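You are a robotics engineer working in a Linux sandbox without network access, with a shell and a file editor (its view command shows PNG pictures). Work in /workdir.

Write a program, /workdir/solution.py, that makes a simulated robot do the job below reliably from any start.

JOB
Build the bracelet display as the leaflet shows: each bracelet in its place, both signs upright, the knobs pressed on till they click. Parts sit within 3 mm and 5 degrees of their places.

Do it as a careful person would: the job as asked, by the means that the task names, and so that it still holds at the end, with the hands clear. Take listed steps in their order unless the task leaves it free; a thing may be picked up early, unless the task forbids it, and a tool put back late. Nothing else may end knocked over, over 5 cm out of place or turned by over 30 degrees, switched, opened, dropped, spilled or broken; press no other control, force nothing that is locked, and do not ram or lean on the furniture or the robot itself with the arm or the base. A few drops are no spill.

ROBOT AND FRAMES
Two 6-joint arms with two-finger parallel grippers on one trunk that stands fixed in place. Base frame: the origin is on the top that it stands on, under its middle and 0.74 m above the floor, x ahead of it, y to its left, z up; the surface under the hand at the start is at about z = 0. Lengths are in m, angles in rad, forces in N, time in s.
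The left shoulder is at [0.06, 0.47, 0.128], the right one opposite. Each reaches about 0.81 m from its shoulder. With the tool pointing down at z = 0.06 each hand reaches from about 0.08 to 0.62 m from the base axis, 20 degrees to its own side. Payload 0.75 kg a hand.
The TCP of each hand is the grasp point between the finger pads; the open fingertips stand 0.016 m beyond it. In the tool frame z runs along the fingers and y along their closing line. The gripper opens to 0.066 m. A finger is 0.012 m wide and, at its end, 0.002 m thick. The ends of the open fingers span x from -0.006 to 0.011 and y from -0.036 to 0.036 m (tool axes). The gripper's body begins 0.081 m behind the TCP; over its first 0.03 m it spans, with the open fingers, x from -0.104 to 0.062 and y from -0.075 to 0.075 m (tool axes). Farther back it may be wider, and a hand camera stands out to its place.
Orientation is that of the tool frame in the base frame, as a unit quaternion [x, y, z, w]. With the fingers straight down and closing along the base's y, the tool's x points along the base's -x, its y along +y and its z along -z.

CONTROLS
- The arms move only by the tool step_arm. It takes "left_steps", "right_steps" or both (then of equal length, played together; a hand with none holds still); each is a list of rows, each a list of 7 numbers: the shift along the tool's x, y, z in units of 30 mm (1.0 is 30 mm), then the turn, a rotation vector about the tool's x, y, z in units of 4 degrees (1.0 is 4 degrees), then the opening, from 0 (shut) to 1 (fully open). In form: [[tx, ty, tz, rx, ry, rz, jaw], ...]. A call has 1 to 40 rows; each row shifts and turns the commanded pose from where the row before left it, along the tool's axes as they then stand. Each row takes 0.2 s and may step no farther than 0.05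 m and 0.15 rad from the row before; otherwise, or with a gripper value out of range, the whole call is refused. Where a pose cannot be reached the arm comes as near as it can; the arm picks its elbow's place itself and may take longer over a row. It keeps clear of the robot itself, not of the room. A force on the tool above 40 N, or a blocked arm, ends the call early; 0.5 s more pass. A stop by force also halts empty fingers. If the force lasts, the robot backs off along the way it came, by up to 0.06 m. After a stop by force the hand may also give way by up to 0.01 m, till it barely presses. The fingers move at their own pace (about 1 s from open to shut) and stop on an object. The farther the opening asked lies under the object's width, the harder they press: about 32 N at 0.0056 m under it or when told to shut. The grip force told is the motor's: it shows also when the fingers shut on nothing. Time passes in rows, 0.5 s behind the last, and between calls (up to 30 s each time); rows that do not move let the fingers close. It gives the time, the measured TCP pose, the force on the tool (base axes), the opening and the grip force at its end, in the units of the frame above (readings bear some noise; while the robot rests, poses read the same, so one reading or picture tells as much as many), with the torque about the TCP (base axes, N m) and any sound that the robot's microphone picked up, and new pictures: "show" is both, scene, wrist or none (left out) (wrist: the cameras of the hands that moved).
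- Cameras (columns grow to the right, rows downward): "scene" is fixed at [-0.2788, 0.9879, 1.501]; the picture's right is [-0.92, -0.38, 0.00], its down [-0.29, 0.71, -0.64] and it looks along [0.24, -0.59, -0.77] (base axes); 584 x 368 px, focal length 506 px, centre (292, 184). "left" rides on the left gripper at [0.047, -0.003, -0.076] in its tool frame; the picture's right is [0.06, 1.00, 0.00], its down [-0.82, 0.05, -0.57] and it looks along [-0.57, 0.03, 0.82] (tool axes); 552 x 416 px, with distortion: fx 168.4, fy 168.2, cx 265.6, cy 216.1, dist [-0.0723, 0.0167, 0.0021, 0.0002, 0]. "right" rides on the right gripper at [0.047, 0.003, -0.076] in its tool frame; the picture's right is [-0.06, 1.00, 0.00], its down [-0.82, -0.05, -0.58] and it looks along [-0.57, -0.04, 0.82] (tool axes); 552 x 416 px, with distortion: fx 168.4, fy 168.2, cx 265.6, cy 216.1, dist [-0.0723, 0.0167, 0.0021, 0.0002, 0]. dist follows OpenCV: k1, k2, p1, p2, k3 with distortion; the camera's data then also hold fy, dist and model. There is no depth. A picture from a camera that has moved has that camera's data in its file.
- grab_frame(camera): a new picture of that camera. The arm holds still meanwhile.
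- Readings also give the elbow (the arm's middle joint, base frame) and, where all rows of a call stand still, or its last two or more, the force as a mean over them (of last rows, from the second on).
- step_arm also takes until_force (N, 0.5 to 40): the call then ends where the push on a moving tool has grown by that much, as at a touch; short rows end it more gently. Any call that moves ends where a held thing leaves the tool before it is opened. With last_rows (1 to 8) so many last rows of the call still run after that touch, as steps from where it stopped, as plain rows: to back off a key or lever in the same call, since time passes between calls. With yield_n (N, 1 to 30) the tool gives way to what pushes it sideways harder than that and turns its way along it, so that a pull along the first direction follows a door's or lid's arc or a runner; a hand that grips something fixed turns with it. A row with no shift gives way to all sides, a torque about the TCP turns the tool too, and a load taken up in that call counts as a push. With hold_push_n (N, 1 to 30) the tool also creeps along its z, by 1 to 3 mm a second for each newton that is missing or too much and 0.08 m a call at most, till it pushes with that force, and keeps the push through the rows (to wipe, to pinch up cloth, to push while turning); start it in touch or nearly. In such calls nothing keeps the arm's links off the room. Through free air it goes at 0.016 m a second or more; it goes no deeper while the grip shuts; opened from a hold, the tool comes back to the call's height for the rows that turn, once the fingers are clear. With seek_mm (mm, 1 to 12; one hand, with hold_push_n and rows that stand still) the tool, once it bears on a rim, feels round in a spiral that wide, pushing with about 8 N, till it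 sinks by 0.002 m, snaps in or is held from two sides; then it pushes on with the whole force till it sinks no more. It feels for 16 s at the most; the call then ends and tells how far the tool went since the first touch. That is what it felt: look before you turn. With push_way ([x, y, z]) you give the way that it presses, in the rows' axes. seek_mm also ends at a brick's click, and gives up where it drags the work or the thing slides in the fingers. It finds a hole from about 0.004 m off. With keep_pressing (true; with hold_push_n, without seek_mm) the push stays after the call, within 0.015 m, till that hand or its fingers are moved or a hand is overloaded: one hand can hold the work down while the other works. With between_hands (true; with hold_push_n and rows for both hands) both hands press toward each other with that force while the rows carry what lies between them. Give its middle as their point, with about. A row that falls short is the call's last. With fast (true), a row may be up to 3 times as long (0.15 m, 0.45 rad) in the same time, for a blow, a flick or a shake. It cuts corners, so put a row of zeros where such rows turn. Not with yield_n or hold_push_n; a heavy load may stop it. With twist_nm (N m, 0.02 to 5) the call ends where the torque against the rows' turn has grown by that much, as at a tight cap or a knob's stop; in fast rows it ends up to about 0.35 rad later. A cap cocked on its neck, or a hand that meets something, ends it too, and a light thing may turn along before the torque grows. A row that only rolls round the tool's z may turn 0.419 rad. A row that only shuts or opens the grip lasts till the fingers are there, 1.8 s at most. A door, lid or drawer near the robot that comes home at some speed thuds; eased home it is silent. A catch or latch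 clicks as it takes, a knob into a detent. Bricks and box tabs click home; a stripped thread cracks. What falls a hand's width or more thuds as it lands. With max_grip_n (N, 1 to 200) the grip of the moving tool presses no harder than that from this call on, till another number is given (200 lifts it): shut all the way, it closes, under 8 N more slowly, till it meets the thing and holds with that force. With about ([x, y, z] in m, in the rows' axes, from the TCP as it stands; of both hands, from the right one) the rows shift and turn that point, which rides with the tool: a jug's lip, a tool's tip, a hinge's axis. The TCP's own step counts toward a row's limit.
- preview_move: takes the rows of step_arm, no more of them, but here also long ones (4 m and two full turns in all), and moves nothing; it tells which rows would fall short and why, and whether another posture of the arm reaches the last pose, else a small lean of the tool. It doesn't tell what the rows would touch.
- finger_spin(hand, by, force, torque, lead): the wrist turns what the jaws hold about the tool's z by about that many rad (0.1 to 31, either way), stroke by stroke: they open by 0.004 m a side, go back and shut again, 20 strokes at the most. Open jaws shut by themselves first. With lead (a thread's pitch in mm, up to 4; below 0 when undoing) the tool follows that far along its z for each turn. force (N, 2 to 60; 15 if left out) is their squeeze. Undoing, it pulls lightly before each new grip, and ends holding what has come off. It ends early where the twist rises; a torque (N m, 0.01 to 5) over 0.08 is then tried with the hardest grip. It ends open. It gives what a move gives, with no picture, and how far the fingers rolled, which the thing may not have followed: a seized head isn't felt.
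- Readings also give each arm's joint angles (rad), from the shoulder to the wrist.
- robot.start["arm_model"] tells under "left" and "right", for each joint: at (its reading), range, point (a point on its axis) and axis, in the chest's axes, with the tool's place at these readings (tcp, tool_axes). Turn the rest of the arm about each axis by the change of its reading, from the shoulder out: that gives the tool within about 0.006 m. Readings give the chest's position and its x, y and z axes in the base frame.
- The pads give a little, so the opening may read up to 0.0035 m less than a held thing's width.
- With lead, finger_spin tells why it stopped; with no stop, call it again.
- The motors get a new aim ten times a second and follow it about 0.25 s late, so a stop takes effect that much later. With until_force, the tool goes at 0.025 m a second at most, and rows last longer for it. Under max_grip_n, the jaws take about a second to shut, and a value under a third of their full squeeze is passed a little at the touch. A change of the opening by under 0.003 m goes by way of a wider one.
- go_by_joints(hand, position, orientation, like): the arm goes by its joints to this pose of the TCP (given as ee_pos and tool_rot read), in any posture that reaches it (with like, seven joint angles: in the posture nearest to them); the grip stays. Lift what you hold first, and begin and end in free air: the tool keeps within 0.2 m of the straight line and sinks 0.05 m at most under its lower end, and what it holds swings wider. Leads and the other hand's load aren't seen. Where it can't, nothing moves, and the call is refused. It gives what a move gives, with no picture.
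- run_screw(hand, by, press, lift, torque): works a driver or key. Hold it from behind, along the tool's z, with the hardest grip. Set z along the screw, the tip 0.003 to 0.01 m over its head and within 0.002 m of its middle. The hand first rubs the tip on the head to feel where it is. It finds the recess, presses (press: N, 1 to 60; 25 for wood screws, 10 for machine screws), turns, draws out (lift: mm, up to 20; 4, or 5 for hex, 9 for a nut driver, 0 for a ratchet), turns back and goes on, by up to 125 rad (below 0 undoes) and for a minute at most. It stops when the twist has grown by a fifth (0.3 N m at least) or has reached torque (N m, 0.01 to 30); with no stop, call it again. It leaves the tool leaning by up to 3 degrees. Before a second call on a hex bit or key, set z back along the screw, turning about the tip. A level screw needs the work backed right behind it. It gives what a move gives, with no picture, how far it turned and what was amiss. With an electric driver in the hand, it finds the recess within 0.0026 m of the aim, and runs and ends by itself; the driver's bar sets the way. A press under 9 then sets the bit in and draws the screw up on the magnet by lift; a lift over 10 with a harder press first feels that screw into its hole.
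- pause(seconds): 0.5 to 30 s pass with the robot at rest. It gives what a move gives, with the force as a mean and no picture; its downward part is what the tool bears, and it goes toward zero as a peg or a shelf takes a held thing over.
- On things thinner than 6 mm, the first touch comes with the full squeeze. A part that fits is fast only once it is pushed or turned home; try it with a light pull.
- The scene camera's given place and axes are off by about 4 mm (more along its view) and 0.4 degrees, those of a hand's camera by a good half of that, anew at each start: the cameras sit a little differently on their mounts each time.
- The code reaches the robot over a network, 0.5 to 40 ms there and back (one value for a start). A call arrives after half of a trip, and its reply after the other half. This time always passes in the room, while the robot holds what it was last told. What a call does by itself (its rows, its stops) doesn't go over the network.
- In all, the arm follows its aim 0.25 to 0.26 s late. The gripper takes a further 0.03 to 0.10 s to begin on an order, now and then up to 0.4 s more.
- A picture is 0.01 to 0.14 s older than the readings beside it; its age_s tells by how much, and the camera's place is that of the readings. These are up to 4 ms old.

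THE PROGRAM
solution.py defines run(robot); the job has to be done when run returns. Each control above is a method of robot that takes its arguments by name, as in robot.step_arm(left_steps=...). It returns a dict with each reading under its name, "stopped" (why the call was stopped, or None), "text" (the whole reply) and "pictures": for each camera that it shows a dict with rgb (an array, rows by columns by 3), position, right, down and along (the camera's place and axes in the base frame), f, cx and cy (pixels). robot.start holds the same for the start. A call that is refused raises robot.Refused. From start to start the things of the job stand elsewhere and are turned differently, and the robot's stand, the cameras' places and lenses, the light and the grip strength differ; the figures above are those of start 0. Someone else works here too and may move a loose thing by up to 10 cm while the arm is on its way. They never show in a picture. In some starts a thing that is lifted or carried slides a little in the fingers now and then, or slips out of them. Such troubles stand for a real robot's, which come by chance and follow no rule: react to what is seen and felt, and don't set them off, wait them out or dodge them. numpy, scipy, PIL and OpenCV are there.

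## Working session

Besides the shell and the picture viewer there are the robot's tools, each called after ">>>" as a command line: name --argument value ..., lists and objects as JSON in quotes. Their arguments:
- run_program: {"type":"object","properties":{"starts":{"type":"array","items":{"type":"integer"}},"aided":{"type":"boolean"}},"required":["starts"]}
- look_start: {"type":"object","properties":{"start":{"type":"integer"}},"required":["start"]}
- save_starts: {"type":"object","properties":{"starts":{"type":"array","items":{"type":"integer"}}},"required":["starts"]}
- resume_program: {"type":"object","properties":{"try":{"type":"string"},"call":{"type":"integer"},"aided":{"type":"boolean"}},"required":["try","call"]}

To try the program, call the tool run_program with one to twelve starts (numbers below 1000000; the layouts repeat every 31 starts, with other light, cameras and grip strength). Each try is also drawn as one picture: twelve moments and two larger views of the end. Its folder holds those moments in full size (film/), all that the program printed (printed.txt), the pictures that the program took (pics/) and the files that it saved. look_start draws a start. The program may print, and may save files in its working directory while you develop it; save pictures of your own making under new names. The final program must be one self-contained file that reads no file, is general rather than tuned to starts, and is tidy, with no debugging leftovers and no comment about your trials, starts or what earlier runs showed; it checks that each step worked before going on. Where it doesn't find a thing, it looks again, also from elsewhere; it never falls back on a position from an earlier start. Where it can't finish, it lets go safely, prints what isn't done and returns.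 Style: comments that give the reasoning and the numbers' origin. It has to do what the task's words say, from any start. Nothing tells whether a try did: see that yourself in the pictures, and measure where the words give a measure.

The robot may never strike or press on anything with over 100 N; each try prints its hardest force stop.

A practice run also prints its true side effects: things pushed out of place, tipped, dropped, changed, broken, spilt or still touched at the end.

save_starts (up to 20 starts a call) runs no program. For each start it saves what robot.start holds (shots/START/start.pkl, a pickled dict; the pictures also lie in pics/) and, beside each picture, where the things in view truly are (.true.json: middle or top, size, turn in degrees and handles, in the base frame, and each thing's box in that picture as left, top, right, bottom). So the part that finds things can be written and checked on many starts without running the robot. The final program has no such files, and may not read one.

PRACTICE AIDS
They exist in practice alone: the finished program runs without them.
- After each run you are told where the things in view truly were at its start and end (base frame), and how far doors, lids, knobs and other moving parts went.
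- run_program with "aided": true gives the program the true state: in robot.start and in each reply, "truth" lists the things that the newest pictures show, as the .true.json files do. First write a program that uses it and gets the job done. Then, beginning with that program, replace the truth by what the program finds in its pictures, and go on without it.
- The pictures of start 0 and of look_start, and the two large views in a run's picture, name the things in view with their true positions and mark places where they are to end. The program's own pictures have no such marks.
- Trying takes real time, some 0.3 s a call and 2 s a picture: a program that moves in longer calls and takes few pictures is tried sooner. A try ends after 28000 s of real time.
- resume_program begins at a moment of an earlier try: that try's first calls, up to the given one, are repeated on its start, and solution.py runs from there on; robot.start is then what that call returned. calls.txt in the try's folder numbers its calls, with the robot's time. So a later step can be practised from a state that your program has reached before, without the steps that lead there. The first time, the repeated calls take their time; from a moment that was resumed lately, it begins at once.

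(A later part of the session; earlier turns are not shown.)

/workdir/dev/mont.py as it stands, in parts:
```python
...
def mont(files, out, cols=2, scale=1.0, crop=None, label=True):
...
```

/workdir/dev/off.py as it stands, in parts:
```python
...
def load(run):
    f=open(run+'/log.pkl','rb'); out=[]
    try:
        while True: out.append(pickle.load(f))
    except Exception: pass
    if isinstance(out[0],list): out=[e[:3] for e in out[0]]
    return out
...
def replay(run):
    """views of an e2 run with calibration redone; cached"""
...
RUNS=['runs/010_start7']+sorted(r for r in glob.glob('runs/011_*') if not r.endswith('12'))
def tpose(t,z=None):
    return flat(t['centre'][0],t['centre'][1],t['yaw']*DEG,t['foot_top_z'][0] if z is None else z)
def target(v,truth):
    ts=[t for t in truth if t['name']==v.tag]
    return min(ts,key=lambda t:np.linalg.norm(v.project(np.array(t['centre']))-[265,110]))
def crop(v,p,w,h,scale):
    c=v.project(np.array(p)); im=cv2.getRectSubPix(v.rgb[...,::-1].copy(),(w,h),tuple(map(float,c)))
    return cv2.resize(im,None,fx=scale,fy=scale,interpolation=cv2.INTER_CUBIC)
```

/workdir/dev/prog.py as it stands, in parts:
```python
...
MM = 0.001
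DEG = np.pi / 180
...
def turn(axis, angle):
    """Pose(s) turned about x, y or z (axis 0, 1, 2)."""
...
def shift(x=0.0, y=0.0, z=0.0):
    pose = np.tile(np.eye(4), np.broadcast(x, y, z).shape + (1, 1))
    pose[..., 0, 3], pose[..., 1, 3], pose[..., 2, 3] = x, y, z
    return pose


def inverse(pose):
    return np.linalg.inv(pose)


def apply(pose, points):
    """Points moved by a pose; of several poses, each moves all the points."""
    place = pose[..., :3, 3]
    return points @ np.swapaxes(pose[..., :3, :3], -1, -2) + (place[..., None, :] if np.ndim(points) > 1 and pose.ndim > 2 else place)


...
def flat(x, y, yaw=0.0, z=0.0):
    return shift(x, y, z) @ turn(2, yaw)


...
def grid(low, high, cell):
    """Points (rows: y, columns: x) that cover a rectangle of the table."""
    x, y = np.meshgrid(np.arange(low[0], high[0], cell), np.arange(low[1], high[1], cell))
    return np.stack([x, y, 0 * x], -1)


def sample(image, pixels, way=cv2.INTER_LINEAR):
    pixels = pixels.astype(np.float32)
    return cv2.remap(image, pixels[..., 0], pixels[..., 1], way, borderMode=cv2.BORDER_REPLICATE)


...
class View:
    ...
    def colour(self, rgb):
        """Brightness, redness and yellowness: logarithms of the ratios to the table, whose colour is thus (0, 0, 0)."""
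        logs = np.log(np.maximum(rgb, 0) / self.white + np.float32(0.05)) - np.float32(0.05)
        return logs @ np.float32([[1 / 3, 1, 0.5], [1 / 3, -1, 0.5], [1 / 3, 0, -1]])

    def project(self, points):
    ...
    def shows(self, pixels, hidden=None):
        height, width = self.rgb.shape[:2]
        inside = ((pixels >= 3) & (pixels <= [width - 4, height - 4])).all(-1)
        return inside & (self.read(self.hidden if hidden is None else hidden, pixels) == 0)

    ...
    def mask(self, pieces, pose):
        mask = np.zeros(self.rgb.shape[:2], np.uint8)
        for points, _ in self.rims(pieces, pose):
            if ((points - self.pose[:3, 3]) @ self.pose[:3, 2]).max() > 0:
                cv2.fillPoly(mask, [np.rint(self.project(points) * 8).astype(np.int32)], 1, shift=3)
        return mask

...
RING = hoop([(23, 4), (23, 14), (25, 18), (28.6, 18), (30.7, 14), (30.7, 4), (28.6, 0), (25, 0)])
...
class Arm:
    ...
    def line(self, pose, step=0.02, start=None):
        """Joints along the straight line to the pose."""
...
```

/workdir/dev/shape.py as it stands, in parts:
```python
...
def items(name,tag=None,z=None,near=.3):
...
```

```bash
cd /workdir; cat dev/e2.py dev/off.py dev/logtail.py dev/guard.py; cat build.py
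```

```text
def vantage(point,az,lean,spin,d):
    return flat(point[0],point[1],az,point[2])@turn(1,np.pi-lean)@turn(2,spin)@shift(-.04,0,.076-d)
GP=np.vstack(fingers(.066)+PALM)
def okpose(A,T,zmin=.115):
    P=apply(T,GP)
    return A.solve(T)[1]>0 and P[:,2].min()>zmin and np.hypot(P[:,0],P[:,1]).min()>.07 and (P[:,0]-.25*P[:,2]).max()<.53
def run(robot):
    rb=Logged(robot); R=Arm(rb,'right'); L=Arm(rb,'left'); R.anchor(); L.anchor(); C=Calibration([R,L])
    truth={}
    def tr(r):
        t=r.get('truth',[]); t=t['things'] if isinstance(t,dict) else t
        for x in t: truth[(x['name'],round(x['centre'][0],2),round(x['centre'][1],2))]=x
    tr(robot.start)
    for A in (R,L): C.see_fingers(View(robot.start['pictures'][A.side],A))
    def go(A,T):
        g=A.solve(T)[0]; path=np.linspace(A.joints,g,12); z=min(apply(A.tool(q),GP)[:,2].min() for q in path)
        A.follow([g] if z>.11 else [(A.joints+g)/2+[0,-.25,0,0,0,0],g],still=1)
    def look(A,tag):
        r=rb.grab_frame(camera=A.side); tr(r); rb.note('view',tag=tag); return View(r['pictures'][A.side],A)
    def park(A): go(A,hand_pose([.24,np.sign(A.shoulder[1])*.45,.25]))
    park(L)
    for A in (R,L):
        s=np.sign(A.shoulder[1]); ys=(-.3,-.27,-.33) if s<0 else (.17,.13,.2); nb=0
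        def cal(v):
            nonlocal nb
            if nb<1:
                sc,pose=search([v],WALNUT,BASE_STENCILS,np.arange(0,180,6)*DEG,(.15,-.3),(.55,.15),1,4*MM)[0]
                fs=[Fit(BASE_FACES,pose@turn(2,a),[v],[.03]*3+[.1]*3,16) for a in(0,np.pi)]; f=max(fs,key=lambda f:f.support); say(sc,[f.support for f in fs])
                if not C.places: C.places.append(np.r_[f.pose[:2,3],heading(f.pose)])
            else: f=Fit(BASE_FACES,C.base(),[v],[.02]*3+[.06]*3,16 if nb<4 else 6)
            say(A.side,'%.2f %d'%(f.support,f.shown),difference(f.pose,C.base())*1e3)
            if f.support>.6: C.see_base(v,f); nb+=1
        for k,(x,y,lean) in enumerate(((.34,ys[1],0),(.17,ys[0],0),(.47,ys[2],12))):
            go(A,hand_pose([x,y,.24],0,lean*DEG)); v=look(A,'survey')
            if k==0: cal(v)
        b=np.r_[C.places[-1][:2],.02]; rad=np.arctan2(*(b-A.shoulder)[1::-1])
        for az,lean,spin in ((30,30,-70),(0,20,0),(-30,30,70),(0,10,140*s),(0,45,0)):
            for dl in (0,10,20,-10):
                T=next((T for d in(.22,.25,.28,.31) for T in [vantage(b,rad+az*DEG,(lean+dl)*DEG,spin*DEG,d)] if okpose(A,T)),None)
                if T is not None: go(A,T); cal(look(A,'base')); break
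            else: say('no vantage',az,lean,spin)
        ts=[t for t in truth.values() if (t['centre'][1]>0)==(s>0) and t['name'] not in('display base','bar rest','price sign') and abs(t['centre'][1])<(.29 if s>0 else .55)]
        for t in sorted(ts,key=lambda t:np.arctan2(*(t['centre']-A.shoulder)[1::-1])):
            b=np.array(t['centre']); rad=np.arctan2(*(b-A.shoulder)[1::-1]); two=t['name'] in('top bar','header sign') or 'roll' in t['name']
            for az,lean,spin in (((-25,35,0),(35,25,-40)) if two else ((0,25,0),)):
                T=next((T for d in(.17,.19,.21,.23,.26) for dl in (0,10,-10,-20) for T in [vantage(b,rad+az*DEG,(lean+dl)*DEG,spin*DEG,d)] if okpose(A,T,.11)),None)
                if T is None: say('no vantage',t['name']); continue
                go(A,T); look(A,t['name'])
        park(A)
    say(C.places,R.offsets,L.offsets)
import sys,pickle,json,glob,time; sys.path.insert(0,'/workdir/dev'); sys.path.insert(0,'/workdir')
from prog import *
from mont import mont
np.set_printoptions(linewidth=200,suppress=True,precision=2)
class Fake:
    def __init__(s,start): s.start=start
def load(run):
    f=open(run+'/log.pkl','rb'); out=[]
    try:
        while True: out.append(pickle.load(f))
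    except Exception: pass
    if isinstance(out[0],list): out=[e[:3] for e in out[0]]
    return out
def pic(p):
    return p if p['rgb'].ndim==3 else dict(p,rgb=cv2.imdecode(p['rgb'],1))
def draw(v,items,scale=2,crop=None):
    im=cv2.resize(v.rgb[...,::-1].copy(),None,fx=scale,fy=scale,interpolation=cv2.INTER_CUBIC); allp=[]
    for faces,pose in items:
        for pieces,paint in faces:
            P,px,n=v.outline(pieces,pose,v.hidden); allp.append(px)
            for p in px: cv2.circle(im,tuple(np.rint(((p+.5)*scale-.5)*16).astype(int)),12,(0,255,0),-1,cv2.LINE_AA,4)
    if crop:
        allp=np.vstack(allp); c=(allp.min(0)+allp.max(0))/2 if len(allp) else np.array([276,150])
        im=cv2.getRectSubPix(im,(int(crop[0]*scale),int(crop[1]*scale)),tuple(map(float,c*scale)))
    return im
def replay(run):
    """views of an e2 run with calibration redone; cached"""
    import os
    log=load(run); rb=Fake(log[0][2]); arms={s:Arm(rb,s) for s in('right','left')}; C=Calibration(list(arms.values())); V=[]; truth={}
    for e in log:
        if e[0]=='note':
            if e[1]=='view': V[-1].tag=e[2]['tag']
            continue
        n,k,r=e; t=r.get('truth',[]) if isinstance(r,dict) else []; t=t['things'] if isinstance(t,dict) else t
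        for x in t: truth[(x['name'],round(x['centre'][0],2),round(x['centre'][1],2))]=x
        if 'right_joint angles' in r:
            for A in arms.values(): A.take(r)
        for side,p in r['pictures'].items():
            if side!='scene':
                A=arms[side]; V.append(View(pic(p),A)); V[-1].tag='start'
    truth=list(truth.values()); b=[t for t in truth if t['name']=='display base'][0]
    if os.path.exists(run+'/cal.pkl'): cal=pickle.load(open(run+'/cal.pkl','rb'))
    else:
        for v in V[:2]: C.see_fingers(v)
        for v in V:
            if v.tag=='base' or (v.tag=='survey' and not any(s[0] is v.arm and s[1] is not None for s in C.evidence)):
                v.update()
                if v.tag=='survey':
                    sc,pose=search([v],WALNUT,BASE_STENCILS,np.arange(0,180,6)*DEG,(.15,-.3),(.55,.15),1,4*MM)[0]
                    f=max([Fit(BASE_FACES,pose@turn(2,a),[v],[.03]*3+[.1]*3,16) for a in(0,np.pi)],key=lambda f:f.support)
                    if not C.places: C.places.append(np.r_[f.pose[:2,3],heading(f.pose)])
                else: f=Fit(BASE_FACES,C.base(),[v],[.02]*3+[.06]*3,16)
                if f.support>.6: C.see_base(v,f)
        cal=(C.places,{s:(a.offsets,a.mount) for s,a in arms.items()}); pickle.dump(cal,open(run+'/cal.pkl','wb'))
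    for s,a in arms.items(): a.offsets,a.mount=cal[1][s]
    for v in V: v.update()
    return V,truth,flat(*cal[0][-1])
RUNS=['runs/010_start7']+sorted(r for r in glob.glob('runs/011_*') if not r.endswith('12'))
def tpose(t,z=None):
    return flat(t['centre'][0],t['centre'][1],t['yaw']*DEG,t['foot_top_z'][0] if z is None else z)
def target(v,truth):
    ts=[t for t in truth if t['name']==v.tag]
    return min(ts,key=lambda t:np.linalg.norm(v.project(np.array(t['centre']))-[265,110]))
def crop(v,p,w,h,scale):
    c=v.project(np.array(p)); im=cv2.getRectSubPix(v.rgb[...,::-1].copy(),(w,h),tuple(map(float,c)))
    return cv2.resize(im,None,fx=scale,fy=scale,interpolation=cv2.INTER_CUBIC)


import pickle as _pickle, time as _time
class Logged:
    """dev only: records every call (without pixels; they are in pics/)"""
    def __init__(s, robot):
        s.r = robot; s.start = robot.start; s.Refused = robot.Refused; s.f = open('log.pkl', 'wb'); s.n = 0; s.put('start', {}, robot.start)
    def put(s, n, k, r):
        r = dict(r); r['pictures'] = {c: dict(p, rgb=cv2.imencode('.png', p['rgb'])[1]) for c, p in r.get('pictures', {}).items()}
        _pickle.dump((n, k, r), s.f); s.f.flush()
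    def note(s, name, **k): _pickle.dump(('note', name, k), s.f)
    def __getattr__(s, n):
        def f(**k):
            try: r = getattr(s.r, n)(**k)
            except s.Refused as e:
                _pickle.dump(('refused', k, str(e)), s.f); raise
            s.n += 1; s.put(n, k, r); return r
        return f
_out = open('out.txt', 'w', buffering=1)
def say(*a): print(*a, file=_out)
np.set_printoptions(linewidth=200, suppress=True, precision=2)

_run = run
def run(robot):
    import traceback
    try: _run(robot)
    except Exception as e:
        say(traceback.format_exc()); print('EXC', repr(e)[:100])
import glob,sys
src=''.join(open(f).read() for f in sorted(glob.glob('/workdir/src/*.py')))
open('/workdir/dev/prog.py','w').write(src)
if len(sys.argv)>1:
    open('/workdir/solution.py','w').write(src+(''.join(open(f).read() for f in sys.argv[1:]) if sys.argv[1]!='final' else ''))
```

View /workdir/tmp/a.png

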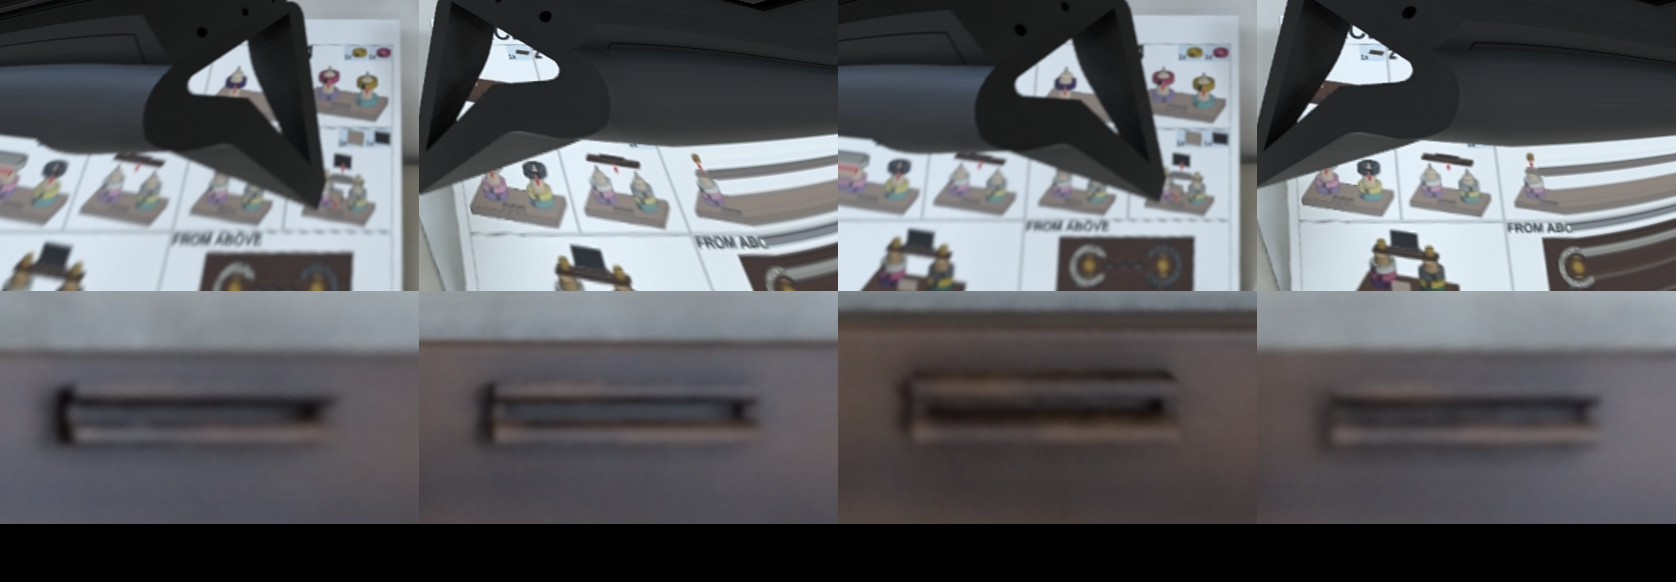

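View /workdir/start0/pics/000_scene.png

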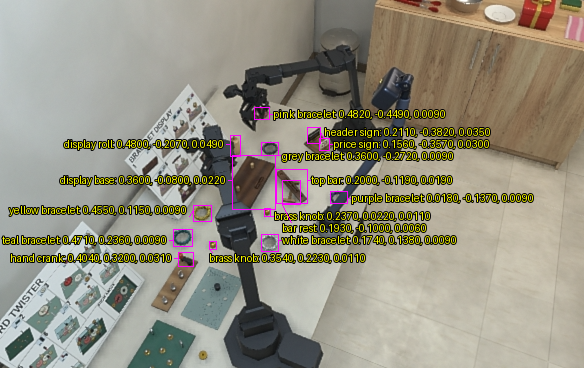

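```bash
cd /workdir; cat > dev/t15.py <<'E'
from off import *
V,T,B=replay(RUNS[3])
print(RUNS)
for t in T: print({k:(np.round(v,3).tolist() if not isinstance(v,(str,dict)) else v) for k,v in t.items() if k not in('box','boxes')})
S=[v for v in V if v.tag=='survey']
im=np.vstack([np.hstack([v.rgb[...,::-1] for v in S[:3]]),np.hstack([v.rgb[...,::-1] for v in S[3:]])])
cv2.imwrite('tmp/a.png',im)
E
python3 dev/t15.py | cut -c1-330; cat dev/shape.py | head -30; cat dev/mont.py
```

```text
['runs/010_start7', 'runs/011_start10', 'runs/011_start17', 'runs/011_start22', 'runs/011_start27', 'runs/011_start3', 'runs/011_start30']
{'name': 'display base', 'centre': [0.372, -0.08, 0.022], 'size': [0.23, 0.12, 0.044], 'yaw': -89.0, 'tilt': 0, 'foot_top_z': [0.0, 0.044]}
{'name': 'display roll', 'centre': [0.333, 0.212, 0.049], 'size': [0.036, 0.036, 0.097], 'yaw': -69.0, 'tilt': 0, 'foot_top_z': [0.0, 0.097]}
{'name': 'display roll', 'centre': [0.238, -0.403, 0.049], 'size': [0.036, 0.036, 0.097], 'yaw': -21.0, 'tilt': 0, 'foot_top_z': [0.0, 0.097]}
{'name': 'purple bracelet', 'centre': [0.397, -0.439, 0.009], 'size': [0.07, 0.064, 0.018], 'yaw': 147.0, 'tilt': 0, 'foot_top_z': [0.0, 0.018]}
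{'name': 'teal bracelet', 'centre': [0.087, -0.092, 0.009], 'size': [0.07, 0.064, 0.018], 'yaw': -173.0, 'tilt': 0, 'foot_top_z': [0.0, 0.018]}
{'name': 'pink bracelet', 'centre': [0.446, -0.325, 0.009], 'size': [0.07, 0.064, 0.018], 'yaw': 156.0, 'tilt': 0, 'foot_top_z': [0.0, 0.018]}
{'name': 'yellow bracelet', 'centre': [0.519, 0.179, 0.009], 'size': [0.07, 0.064, 0.018], 'yaw': 63.0, 'tilt': 0, 'foot_top_z': [0.0, 0.018]}
{'name': 'white bracelet', 'centre': [0.224, 0.116, 0.009], 'size': [0.07, 0.064, 0.018], 'yaw': -39.0, 'tilt': 0, 'foot_top_z': [0.0, 0.018]}
{'name': 'grey bracelet', 'centre': [0.336, -0.274, 0.009], 'size': [0.07, 0.064, 0.018], 'yaw': 8.0, 'tilt': 0, 'foot_top_z': [0.0, 0.018]}
{'name': 'top bar', 'centre': [0.257, -0.047, 0.015], 'size': [0.164, 0.028, 0.019], 'yaw': -75.0, 'tilt': 31, 'foot_top_z': [0.0, 0.031]}
{'name': 'header sign', 'centre': [0.203, -0.267, 0.035], 'size': [0.07, 0.003, 0.05], 'yaw': -99.0, 'tilt': 0, 'foot_top_z': [0.01, 0.06]}
{'name': 'price sign', 'centre': [0.144, -0.257, 0.03], 'size': [0.05, 0.003, 0.04], 'yaw': -99.0, 'tilt': 0, 'foot_top_z': [0.01, 0.05]}
{'name': 'brass knob', 'centre': [0.484, -0.014, 0.011], 'size': [0.022, 0.022, 0.021], 'yaw': -40.0, 'tilt': 0, 'foot_top_z': [0.0, 0.021]}
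{'name': 'brass knob', 'centre': [0.231, 0.24, 0.011], 'size': [0.022, 0.022, 0.021], 'yaw': -109.0, 'tilt': 0, 'foot_top_z': [0.0, 0.021]}
{'name': 'bar rest', 'centre': [0.23, -0.092, 0.006], 'size': [0.1, 0.05, 0.012], 'yaw': -76.0, 'tilt': 0, 'foot_top_z': [0.0, 0.012]}
{'name': 'sign holder', 'centre': [0.173, -0.262, 0.01], 'size': [0.084, 0.09, 0.019], 'yaw': -99.0, 'tilt': 0, 'foot_top_z': [0.0, 0.019]}
{'name': 'cover plate', 'centre': [0.26, 0.397, 0.013], 'size': [0.19, 0.132, 0.025], 'yaw': -90.0, 'tilt': 0, 'foot_top_z': [0.0, 0.025]}
{'name': 'cord hook', 'centre': [0.39, 0.425, 0.029], 'size': [0.019, 0.016, 0.042], 'yaw': -90.0, 'tilt': 0, 'foot_top_z': [0.008, 0.05]}
{'name': 'leaflet', 'centre': [0.628, -0.099, 0.133], 'size': [0.42, 0.193, 0.265], 'yaw': -88.0, 'tilt': 0, 'foot_top_z': [0.0, 0.265]}
{'name': 'hand crank', 'centre': [0.404, 0.32, 0.031], 'size': [0.046, 0.018, 0.046], 'yaw': -180.0, 'tilt': 0, 'foot_top_z': [0.008, 0.054]}
{'name': 'cord hook', 'centre': [0.39, 0.375, 0.029], 'size': [0.019, 0.016, 0.042], 'yaw': -90.0, 'tilt': 0, 'foot_top_z': [0.008, 0.05]}
{'name': 'peg board', 'centre': [0.4, 0.4, 0.013], 'size': [0.2, 0.06, 0.025], 'yaw': -90.0, 'tilt': 0, 'foot_top_z': [0.0, 0.025]}
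{'name': 'cord hook', 'centre': [0.39, 0.475, 0.029], 'size': [0.019, 0.016, 0.042], 'yaw': -90.0, 'tilt': 0, 'foot_top_z': [0.008, 0.05]}
from off import *
ANY=lambda *r:Paint(*r)
def shapefit(make,p0,items,paint,spread,sig=3,its=4,reach=10):
    """items: list of [views,pose]; make(p)->pieces"""
    p=np.array(p0,float)
    for it in range(its):
        rows=[]; pieces=make(p); sup=[]
        for k,item in enumerate(items):
            f=Fit([(pieces,paint)],item[1],item[0],spread,reach if it==0 else 3); item[1]=f.pose; sup.append(f.support)
            if f.support<.3: continue
            for v in item[0]:
                full=v.mask(pieces,f.pose)
                for i,pc in enumerate(pieces):
                    P,px,n=v.outline([pc],f.pose,v.hidden,2)
                    if not len(P): continue
                    e,m=v.edges(px,n,3,paint); off=((e-px)*n).sum(1)
                    J=np.stack([((v.project(P+1e-5*a)-px)*n).sum(1)/1e-5 for a in np.eye(3)],1); g=np.linalg.norm(J,axis=1); N=J/g[:,None]
                    ok=(m>.3)&v.shows(e)&(v.read(full,px+1.8*n)==0)
                    if ok.any():
                        Pl=apply(inverse(f.pose),P[ok]); Nl=N[ok]@f.pose[:3,:3]
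                        rows.append((k,i,Nl,(Nl*Pl).sum(1)+off[ok]/g[ok],g[ok],np.c_[Nl,np.cross(Pl,Nl)]))
        free=np.array(spread)>2e-4
        def res(x):
            pcs=make(x[:len(p)]); t=x[len(p):].reshape(-1,free.sum())
            return np.concatenate([((N@pcs[i].T).max(1)+A[:,free]@t[k]*1e-3-d)*g for k,i,N,d,g,A in rows]+[(x[:len(p)]-p0)/sig,(t*1e-3/np.array(spread)[free]).ravel()])
        r=least_squares(res,np.r_[p,np.zeros(len(items)*free.sum())],loss='cauchy',f_scale=.5,max_nfev=12); p=r.x[:len(p)]
    print(p.round(1).tolist(),'med px',np.median(abs(r.fun)).round(2),'support',np.round(np.percentile(sup,[0,50]),2))
    return p
def colours(items,pieces,erode=3):
    out=[]
import sys, cv2, numpy as np
def mont(files, out, cols=2, scale=1.0, crop=None, label=True):
    ims=[]
    for f in files:
        im=cv2.imread(f) if isinstance(f,str) else f
        if crop: im=im[crop[1]:crop[3],crop[0]:crop[2]]
        im=cv2.resize(im,None,fx=scale,fy=scale,interpolation=cv2.INTER_CUBIC if scale>1 else cv2.INTER_AREA)
        if label and isinstance(f,str): cv2.putText(im,'/'.join(f.split('/')[-3:]).replace('pics/',''),(3,12),0,0.4,(0,0,255),1)
        ims.append(im)
    h=max(i.shape[0] for i in ims); w=max(i.shape[1] for i in ims)
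    rows=(len(ims)+cols-1)//cols
    M=np.zeros((rows*h,cols*w,3),np.uint8)
    for k,i in enumerate(ims): M[k//cols*h:k//cols*h+i.shape[0],k%cols*w:k%cols*w+i.shape[1]]=i
    cv2.imwrite(out,M)
if __name__=='__main__':
    mont(sys.argv[4:],sys.argv[1],int(sys.argv[2]),float(sys.argv[3]))
```

View /workdir/tmp/a.png

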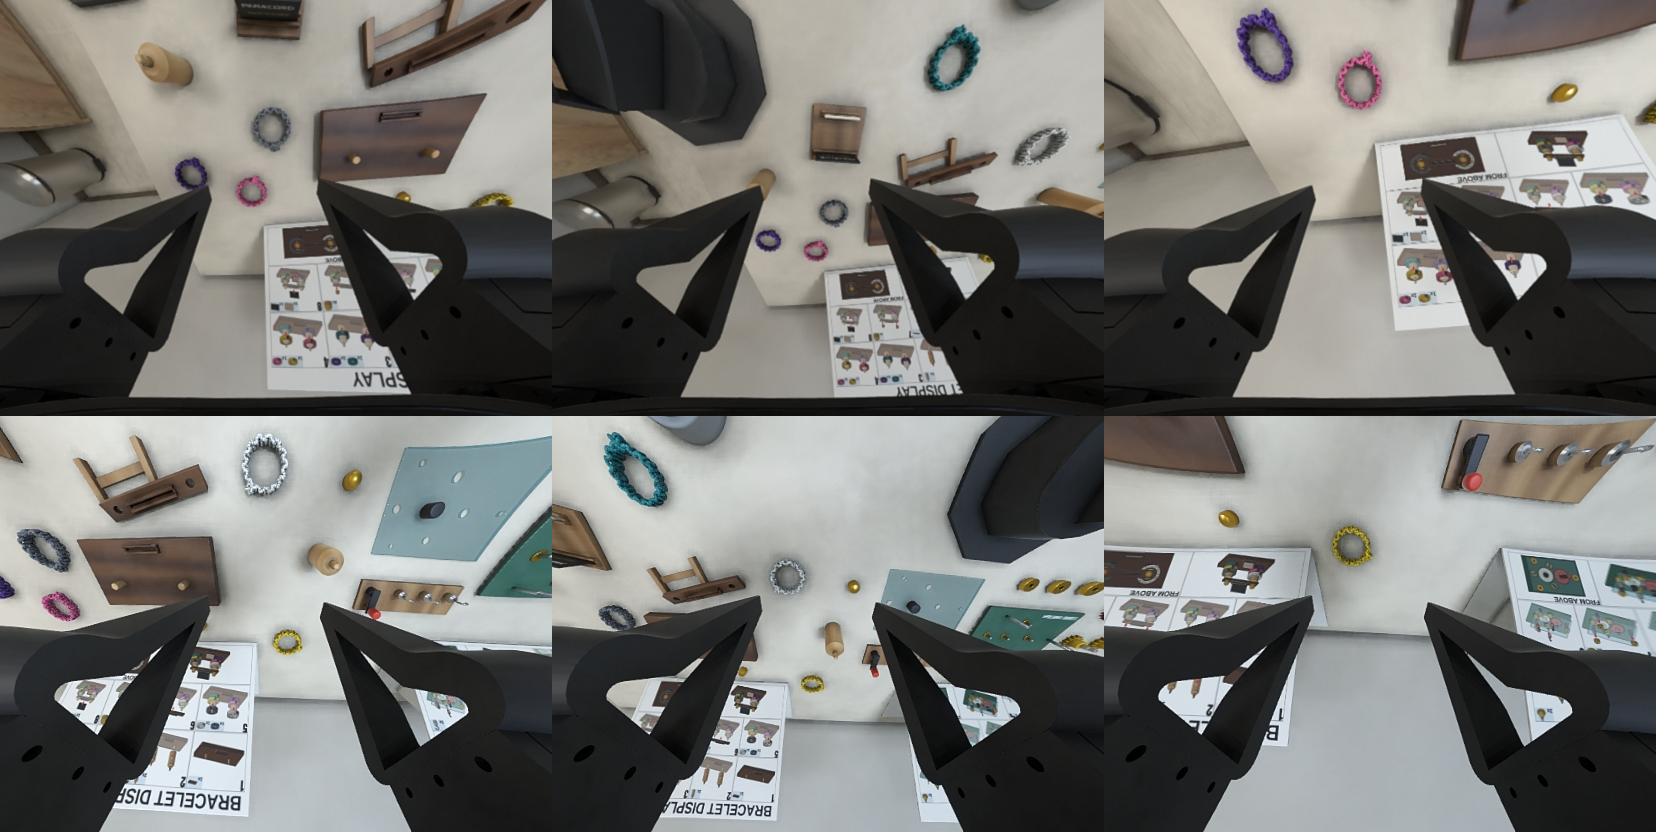

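```bash
cd /workdir; cat > dev/lay.py <<'E'
import json,glob,numpy as np
def layout(k):
    T={}
    for f in sorted(glob.glob(f'/workdir/shots/{k}/pics/*.true.json')):
        d=json.load(open(f)); d=d['things'] if isinstance(d,dict) else d
        for x in d: T[(x['name'],round(x['centre'][0],2),round(x['centre'][1],2))]=x
    return list(T.values())
if __name__=='__main__':
  for k in range(31):
    T=layout(k); g=lambda n:[t for t in T if t['name']==n]
    s=f'{k:2d} '
    for n in('display base','top bar','bar rest','sign holder'):
        for t in g(n): s+=f"{n.split()[-1][:4]} {t['centre'][0]*1e3:.0f},{t['centre'][1]*1e3:.0f} {t['yaw']:.0f}"+(f" t{t['tilt']} z{t['foot_top_z'][0]*1e3:.0f}-{t['foot_top_z'][1]*1e3:.0f}" if n=='top bar' else '')+' | '
    print(s,' '.join(f"R{t['centre'][0]*1e3:.0f},{t['centre'][1]*1e3:.0f}" for t in g('display roll')),' '.join(f"K{t['centre'][0]*1e3:.0f},{t['centre'][1]*1e3:.0f}" for t in g('brass knob')))
E
python3 dev/lay.py
```

```text
 0 base 360,-80 -90 | bar 200,-119 149 t8 z0-37 | rest 193,-100 -78 |  R280,149 R480,-207 K354,223 K237,22
 1 base 360,-80 -90 | bar 162,-35 94 t7 z0-40 | rest 196,-89 -66 |  R331,99 R395,-488 K522,170 K468,33
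 2 base 360,-80 -90 | bar 151,-102 -17 t6 z0-37 | rest 184,-59 -69 |  R366,209 R475,-104 K305,245 K191,194
 3 base 329,-88 -84 | bar 153,-136 -169 t0 z12-31 | rest 164,-91 -92 |  R222,217 R396,-260 K100,24 K143,4
 4 base 360,-80 -90 | bar 474,-105 71 t0 z0-19 | rest 210,-80 -90 |  R449,222 R501,-410 K322,139 K134,28
 5 base 299,-80 -92 | bar 111,211 41 t0 z0-19 |  R491,248 R416,-113 K81,-10 K409,-45
 6 base 385,-48 -125 | bar 105,75 -98 t0 z0-19 |  R492,243 R412,-464 K449,143 K133,-47
 7 base 406,-85 -107 | bar 187,-8 -3 t33 z0-31 | rest 199,-74 -105 |  R496,262 R274,-476 K483,83 K126,164
 8 base 402,-116 -112 | bar 181,-56 -174 t17 z0-34 | rest 210,-80 -90 |  R357,200 R40,-311 K387,273 K127,134
 9 base 354,-78 -90 | bar 185,-119 158 t9 z0-35 | hold 232,-258 -101 |  R469,-35 R354,-290 K426,123 K414,243
10 base 393,-67 1 | bar 161,-102 -91 t0 z0-19 | hold 238,-301 -93 |  R467,248 R446,-357 K137,257 K256,179
11 base 360,-130 -90 | bar 210,-130 -90 t0 z12-31 | rest 210,-130 -90 |  R464,-139 R328,-320 K461,6 K268,-51
12 base 378,-140 -175 | bar 120,81 -12 t0 z0-19 |  R73,-117 R197,-459 K336,71 K334,5
13 base 376,-83 -90 | bar 121,-108 -120 t0 z0-19 | rest 188,-153 -61 | hold 231,-386 -70 |  R156,245 R451,-396 K427,254 K276,217
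14 base 336,-84 -94 | bar 195,-147 -91 t0 z12-31 | hold 312,-300 -114 |  R466,105 R460,-48 K124,-37 K405,92
15 base 336,-80 -86 | bar 172,7 100 t0 z12-31 | rest 196,-24 -77 |  R90,94 R481,-104 K380,196 K440,12
16 base 344,-94 -90 | bar 185,66 -148 t0 z0-19 | rest 210,-80 -90 |  R390,181 R476,-55 K328,175 K467,44
17 base 348,-82 -88 | bar 133,-103 47 t14 z0-38 | rest 173,-83 -103 | hold 320,-329 -58 |  R138,242 R474,-66 K477,99 K159,21
18 base 354,-79 -90 | bar 134,-88 -70 t0 z0-19 | rest 200,-86 -99 | hold 268,-360 -91 |  R417,234 R473,-80 K112,125 K239,49
19 base 369,-73 -86 | bar 119,-85 -68 t0 z0-19 | rest 210,-80 -90 | hold 301,-270 -81 |  R276,258 R481,-113 K388,176 K323,143
20 base 339,-79 -85 | bar 462,-58 -94 t0 z0-19 | rest 210,-80 -90 |  R341,241 R414,-428 K466,181 K130,-55
21 base 398,-89 -91 | bar 106,-98 -95 t0 z0-19 | rest 210,-80 -90 |  R329,85 R500,-312 K467,178 K188,241
22 base 372,-80 -89 | bar 257,-47 -75 t31 z0-31 | rest 230,-92 -76 | hold 173,-262 -99 |  R333,212 R238,-403 K484,-14 K231,240
23 base 337,-79 -91 | bar 130,-93 -85 t0 z0-19 | rest 210,-80 -90 | hold 264,-358 -117 |  R145,225 R449,-99 K147,79 K215,150
24 base 315,-97 -90 | bar 120,-80 121 t7 z0-34 | rest 185,-82 -98 |  R479,41 R247,-416 K458,-49 K171,204
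25 base 355,-105 -92 | bar 162,-28 -38 t7 z0-35 | rest 174,-22 -89 |  R389,236 R573,-402 K406,176 K309,265
26 base 342,-91 -91 | bar 125,-58 -127 t0 z0-19 | rest 167,-82 -116 |  R430,79 R197,-266 K244,158 K374,224
27 base 355,-27 85 | bar 129,-24 -44 t0 z0-19 | rest 224,-69 -71 |  R265,197 R237,-188 K494,-82 K474,79
28 base 334,-179 -93 | bar 133,-198 101 t0 z0-19 | rest 210,-180 -90 |  R295,154 R277,-496 K240,99 K233,-67
29 base 370,-80 -89 | bar 162,-33 -2 t3 z0-26 | hold 260,-360 -90 |  R220,206 R368,-479 K221,49 K60,56
30 base 376,-86 -99 | bar 219,-102 80 t0 z12-31 | rest 232,-141 -70 | hold 233,-312 -92 |  R433,259 R211,-426 K84,53 K358,106
```

```bash
cd /workdir; cat >> dev/off.py <<'E'
def mine(T,B):
    """truth -> my frame through the base; returns function(t,z)->pose"""
    b=[t for t in T if t['name']=='display base'][0]; M=B@inverse(flat(b['centre'][0],b['centre'][1],(b['yaw']+90)*DEG))
    return lambda t,z=None: M@tpose(t,z)
def rectify(v,pose,u,w,cell):
    """picture on the plane z=0 of pose; columns x in u, rows y in w (mm)"""
    g=grid((u[0]*MM,w[0]*MM),(u[1]*MM,w[1]*MM),cell*MM); px=v.project(apply(pose,g))
    im=sample(v.rgb[...,::-1].copy(),px,cv2.INTER_CUBIC); im[~v.shows(px)]=(255,0,255); return im
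E
cat > dev/t16.py <<'E'
from off import *
ims=[]
for r in RUNS[:6]:
    V,T,B=replay(r); M=mine(T,B); t=[t for t in T if t['name']=='leaflet' and t['centre'][1]<.1][0]
    P=M(t,0)@turn(2,np.pi/2)@shift(-.0965)@turn(1,20*DEG)   # x back, z up the face
    Q=P@np.array([[0,0,1,0],[-1,0,0,0],[0,-1,0,0],[0,0,0,1.]])
    v=[v for v in V if v.tag=='survey'][2]
    im=rectify(v,Q,(-100,230),(-120,15),.6)
    for x in range(-100,230,50): cv2.line(im,(int((x+100)/.6),0),(int((x+100)/.6),12),(0,0,255),1)
    for y in range(-100,15,20): cv2.line(im,(0,int((y+120)/.6)),(12,int((y+120)/.6)),(0,0,255),1)
    ims.append(im); print(t['centre'],t['yaw'])
mont(ims,'tmp/a.png',3)
E
python3 dev/t16.py
```

```text
[0.63, -0.029, 0.133] -90.0
[0.636, -0.171, 0.133] -90.0
[0.631, -0.059, 0.133] -91.0
[0.628, -0.099, 0.133] -88.0
[0.629, -0.08, 0.133] -90.0
[0.581, -0.116, 0.133] -89.0
```

View /workdir/tmp/a.png

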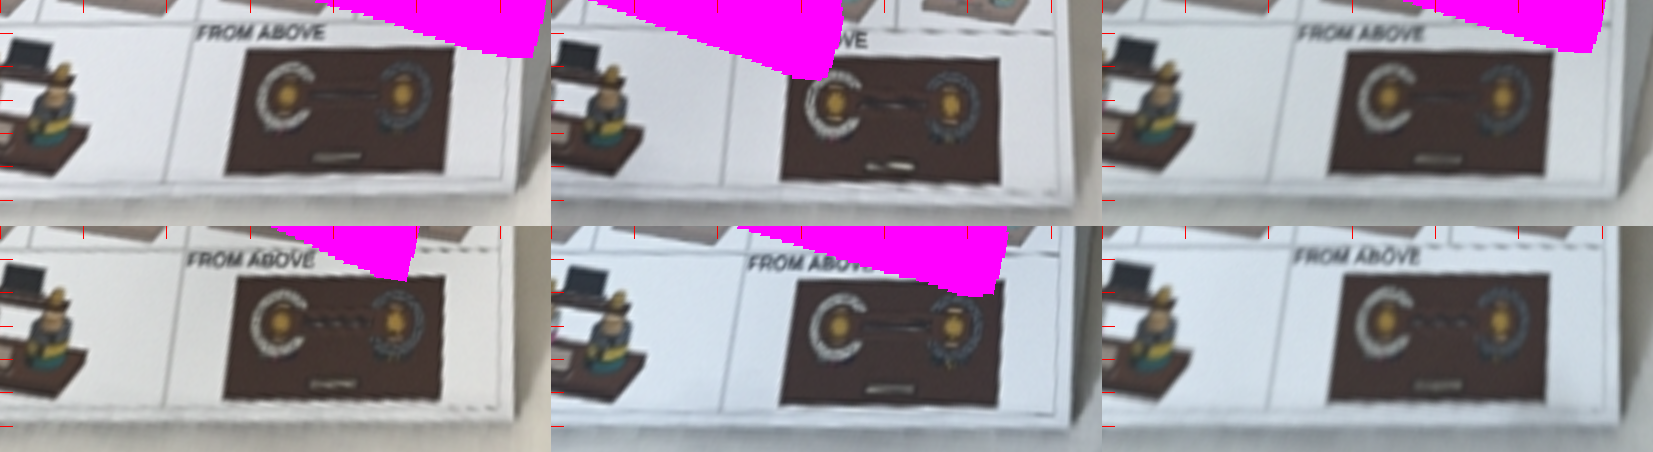

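```bash
cd /workdir; cat > dev/t17.py <<'E'
from off import *
ims=[]
for r in (RUNS[1],RUNS[3]):
    V,T,B=replay(r); M=mine(T,B)
    for v in V:
        if v.tag in('header sign','top bar'):
            t=target(v,T); ims.append(crop(v,M(t,t['centre'][2])[:3,3],200 if v.tag=='top bar' else 160,125,2 if v.tag=='top bar' else 2.5))
mont(ims,'tmp/a.png',4)
E
python3 dev/t17.py
```

```text
(no output)
```

View /workdir/tmp/a.png

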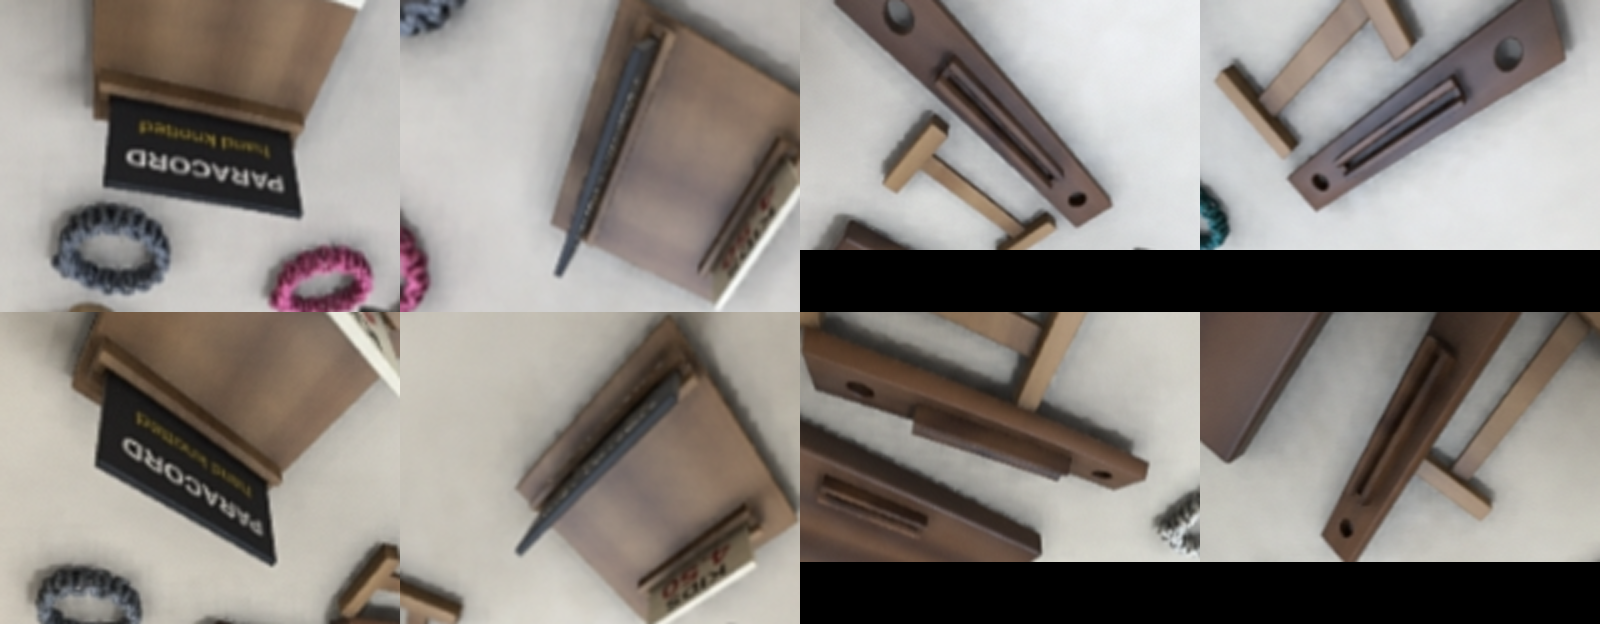

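```bash
cd /workdir; cat > dev/t18.py <<'E'
from off import *
import pickle
# colour/texture statistics of white and grey rings vs table in survey views
for r in RUNS:
    V,T,B=replay(r); M=mine(T,B); s=r[-7:]+' '
    for n in('white bracelet','grey bracelet'):
        t=[t for t in T if t['name']==n][0]; P=M(t,0)
        S=[v for v in V if v.tag=='survey' and v.shows(v.project(P[:3,3]))]; S.sort(key=lambda v:np.linalg.norm(v.pose[:3,3]-P[:3,3]))
        for v in S[:2]:
            c=v.colour(v.rgb); L=c[...,0].copy(); m=v.mask(RING,P)&(v.hidden==0)
            tex=cv2.GaussianBlur(np.abs(L-cv2.GaussianBlur(L,(0,0),1.5)),(0,0),1.2); hat=cv2.morphologyEx(cv2.GaussianBlur(L,(0,0),1),cv2.MORPH_BLACKHAT,np.ones((13,13)))
            o=(cv2.dilate(m,np.ones((15,15)))>0)&(cv2.dilate(m,np.ones((7,7)))==0)&(v.hidden==0); m=m>0
            s+=f"{n[0]} L{np.percentile(L[m],[50,85])} tex{np.percentile(tex[m],[20])*10}/{np.percentile(tex[o],[80])*10} hat{np.percentile(hat[m],[20])}/{np.percentile(hat[o],[80])}\n        "
    print(s.strip())
E
python3 dev/t18.py
```

```text
_start7 w L[-0.26 -0.15] tex[0.33]/[0.14] hat[0.04]/[0.11]
        w L[-0.17 -0.05] tex[0.26]/[0.1] hat[0.01]/[0.04]
        g L[-0.56 -0.3 ] tex[0.54]/[0.41] hat[0.03]/[0.08]
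        g L[-0.67 -0.43] tex[0.74]/[0.14] hat[0.29]/[0.02]
start10 w L[-0.29 -0.17] tex[0.39]/[0.1] hat[0.02]/[0.06]
        w L[-0.28 -0.1 ] tex[0.37]/[0.08] hat[0.03]/[0.02]
        g L[-0.65 -0.39] tex[0.51]/[0.16] hat[0.15]/[0.01]
        g L[-0.65 -0.31] tex[0.69]/[0.29] hat[0.13]/[0.03]
start17 w L[-0.31 -0.09] tex[0.64]/[0.15] hat[0.02]/[0.16]
        w L[-0.19 -0.01] tex[0.62]/[0.09] hat[0.02]/[0.04]
        g L[-0.68 -0.49] tex[0.52]/[0.14] hat[0.25]/[0.01]
        g L[-0.64 -0.46] tex[0.43]/[0.29] hat[0.15]/[0.02]
start22 w L[-0.28  0.06] tex[1.15]/[0.14] hat[0.04]/[0.12]
        w L[-0.37 -0.16] tex[0.88]/[0.16] hat[0.02]/[0.08]
        g L[-0.62 -0.48] tex[0.57]/[0.16] hat[0.25]/[0.02]
        g L[-0.63 -0.32] tex[0.65]/[0.14] hat[0.17]/[0.02]
start27 w L[-0.33 -0.06] tex[0.55]/[0.35] hat[0.03]/[0.22]
        w L[-0.25  0.  ] tex[0.96]/[0.14] hat[0.04]/[0.04]
        g L[-0.68 -0.43] tex[0.61]/[0.38] hat[0.13]/[0.02]
        g L[-0.64 -0.23] tex[0.66]/[0.26] hat[0.1]/[0.03]
_start3 w L[-0.35 -0.12] tex[0.86]/[0.17] hat[0.03]/[0.16]
        w L[-0.22  0.08] tex[0.97]/[0.32] hat[0.04]/[0.21]
        g L[-0.6  -0.41] tex[0.44]/[0.32] hat[0.07]/[0.06]
        g L[-0.6  -0.47] tex[0.41]/[0.14] hat[0.22]/[0.02]
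start30 w L[-0.44 -0.08] tex[1.1]/[0.15] hat[0.03]/[0.12]
        w L[-0.22 -0.02] tex[0.76]/[0.11] hat[0.02]/[0.05]
        g L[-0.76 -0.52] tex[0.59]/[0.12] hat[0.25]/[0.01]
        g L[-0.74 -0.45] tex[0.65]/[0.08] hat[0.24]/[0.01]
```

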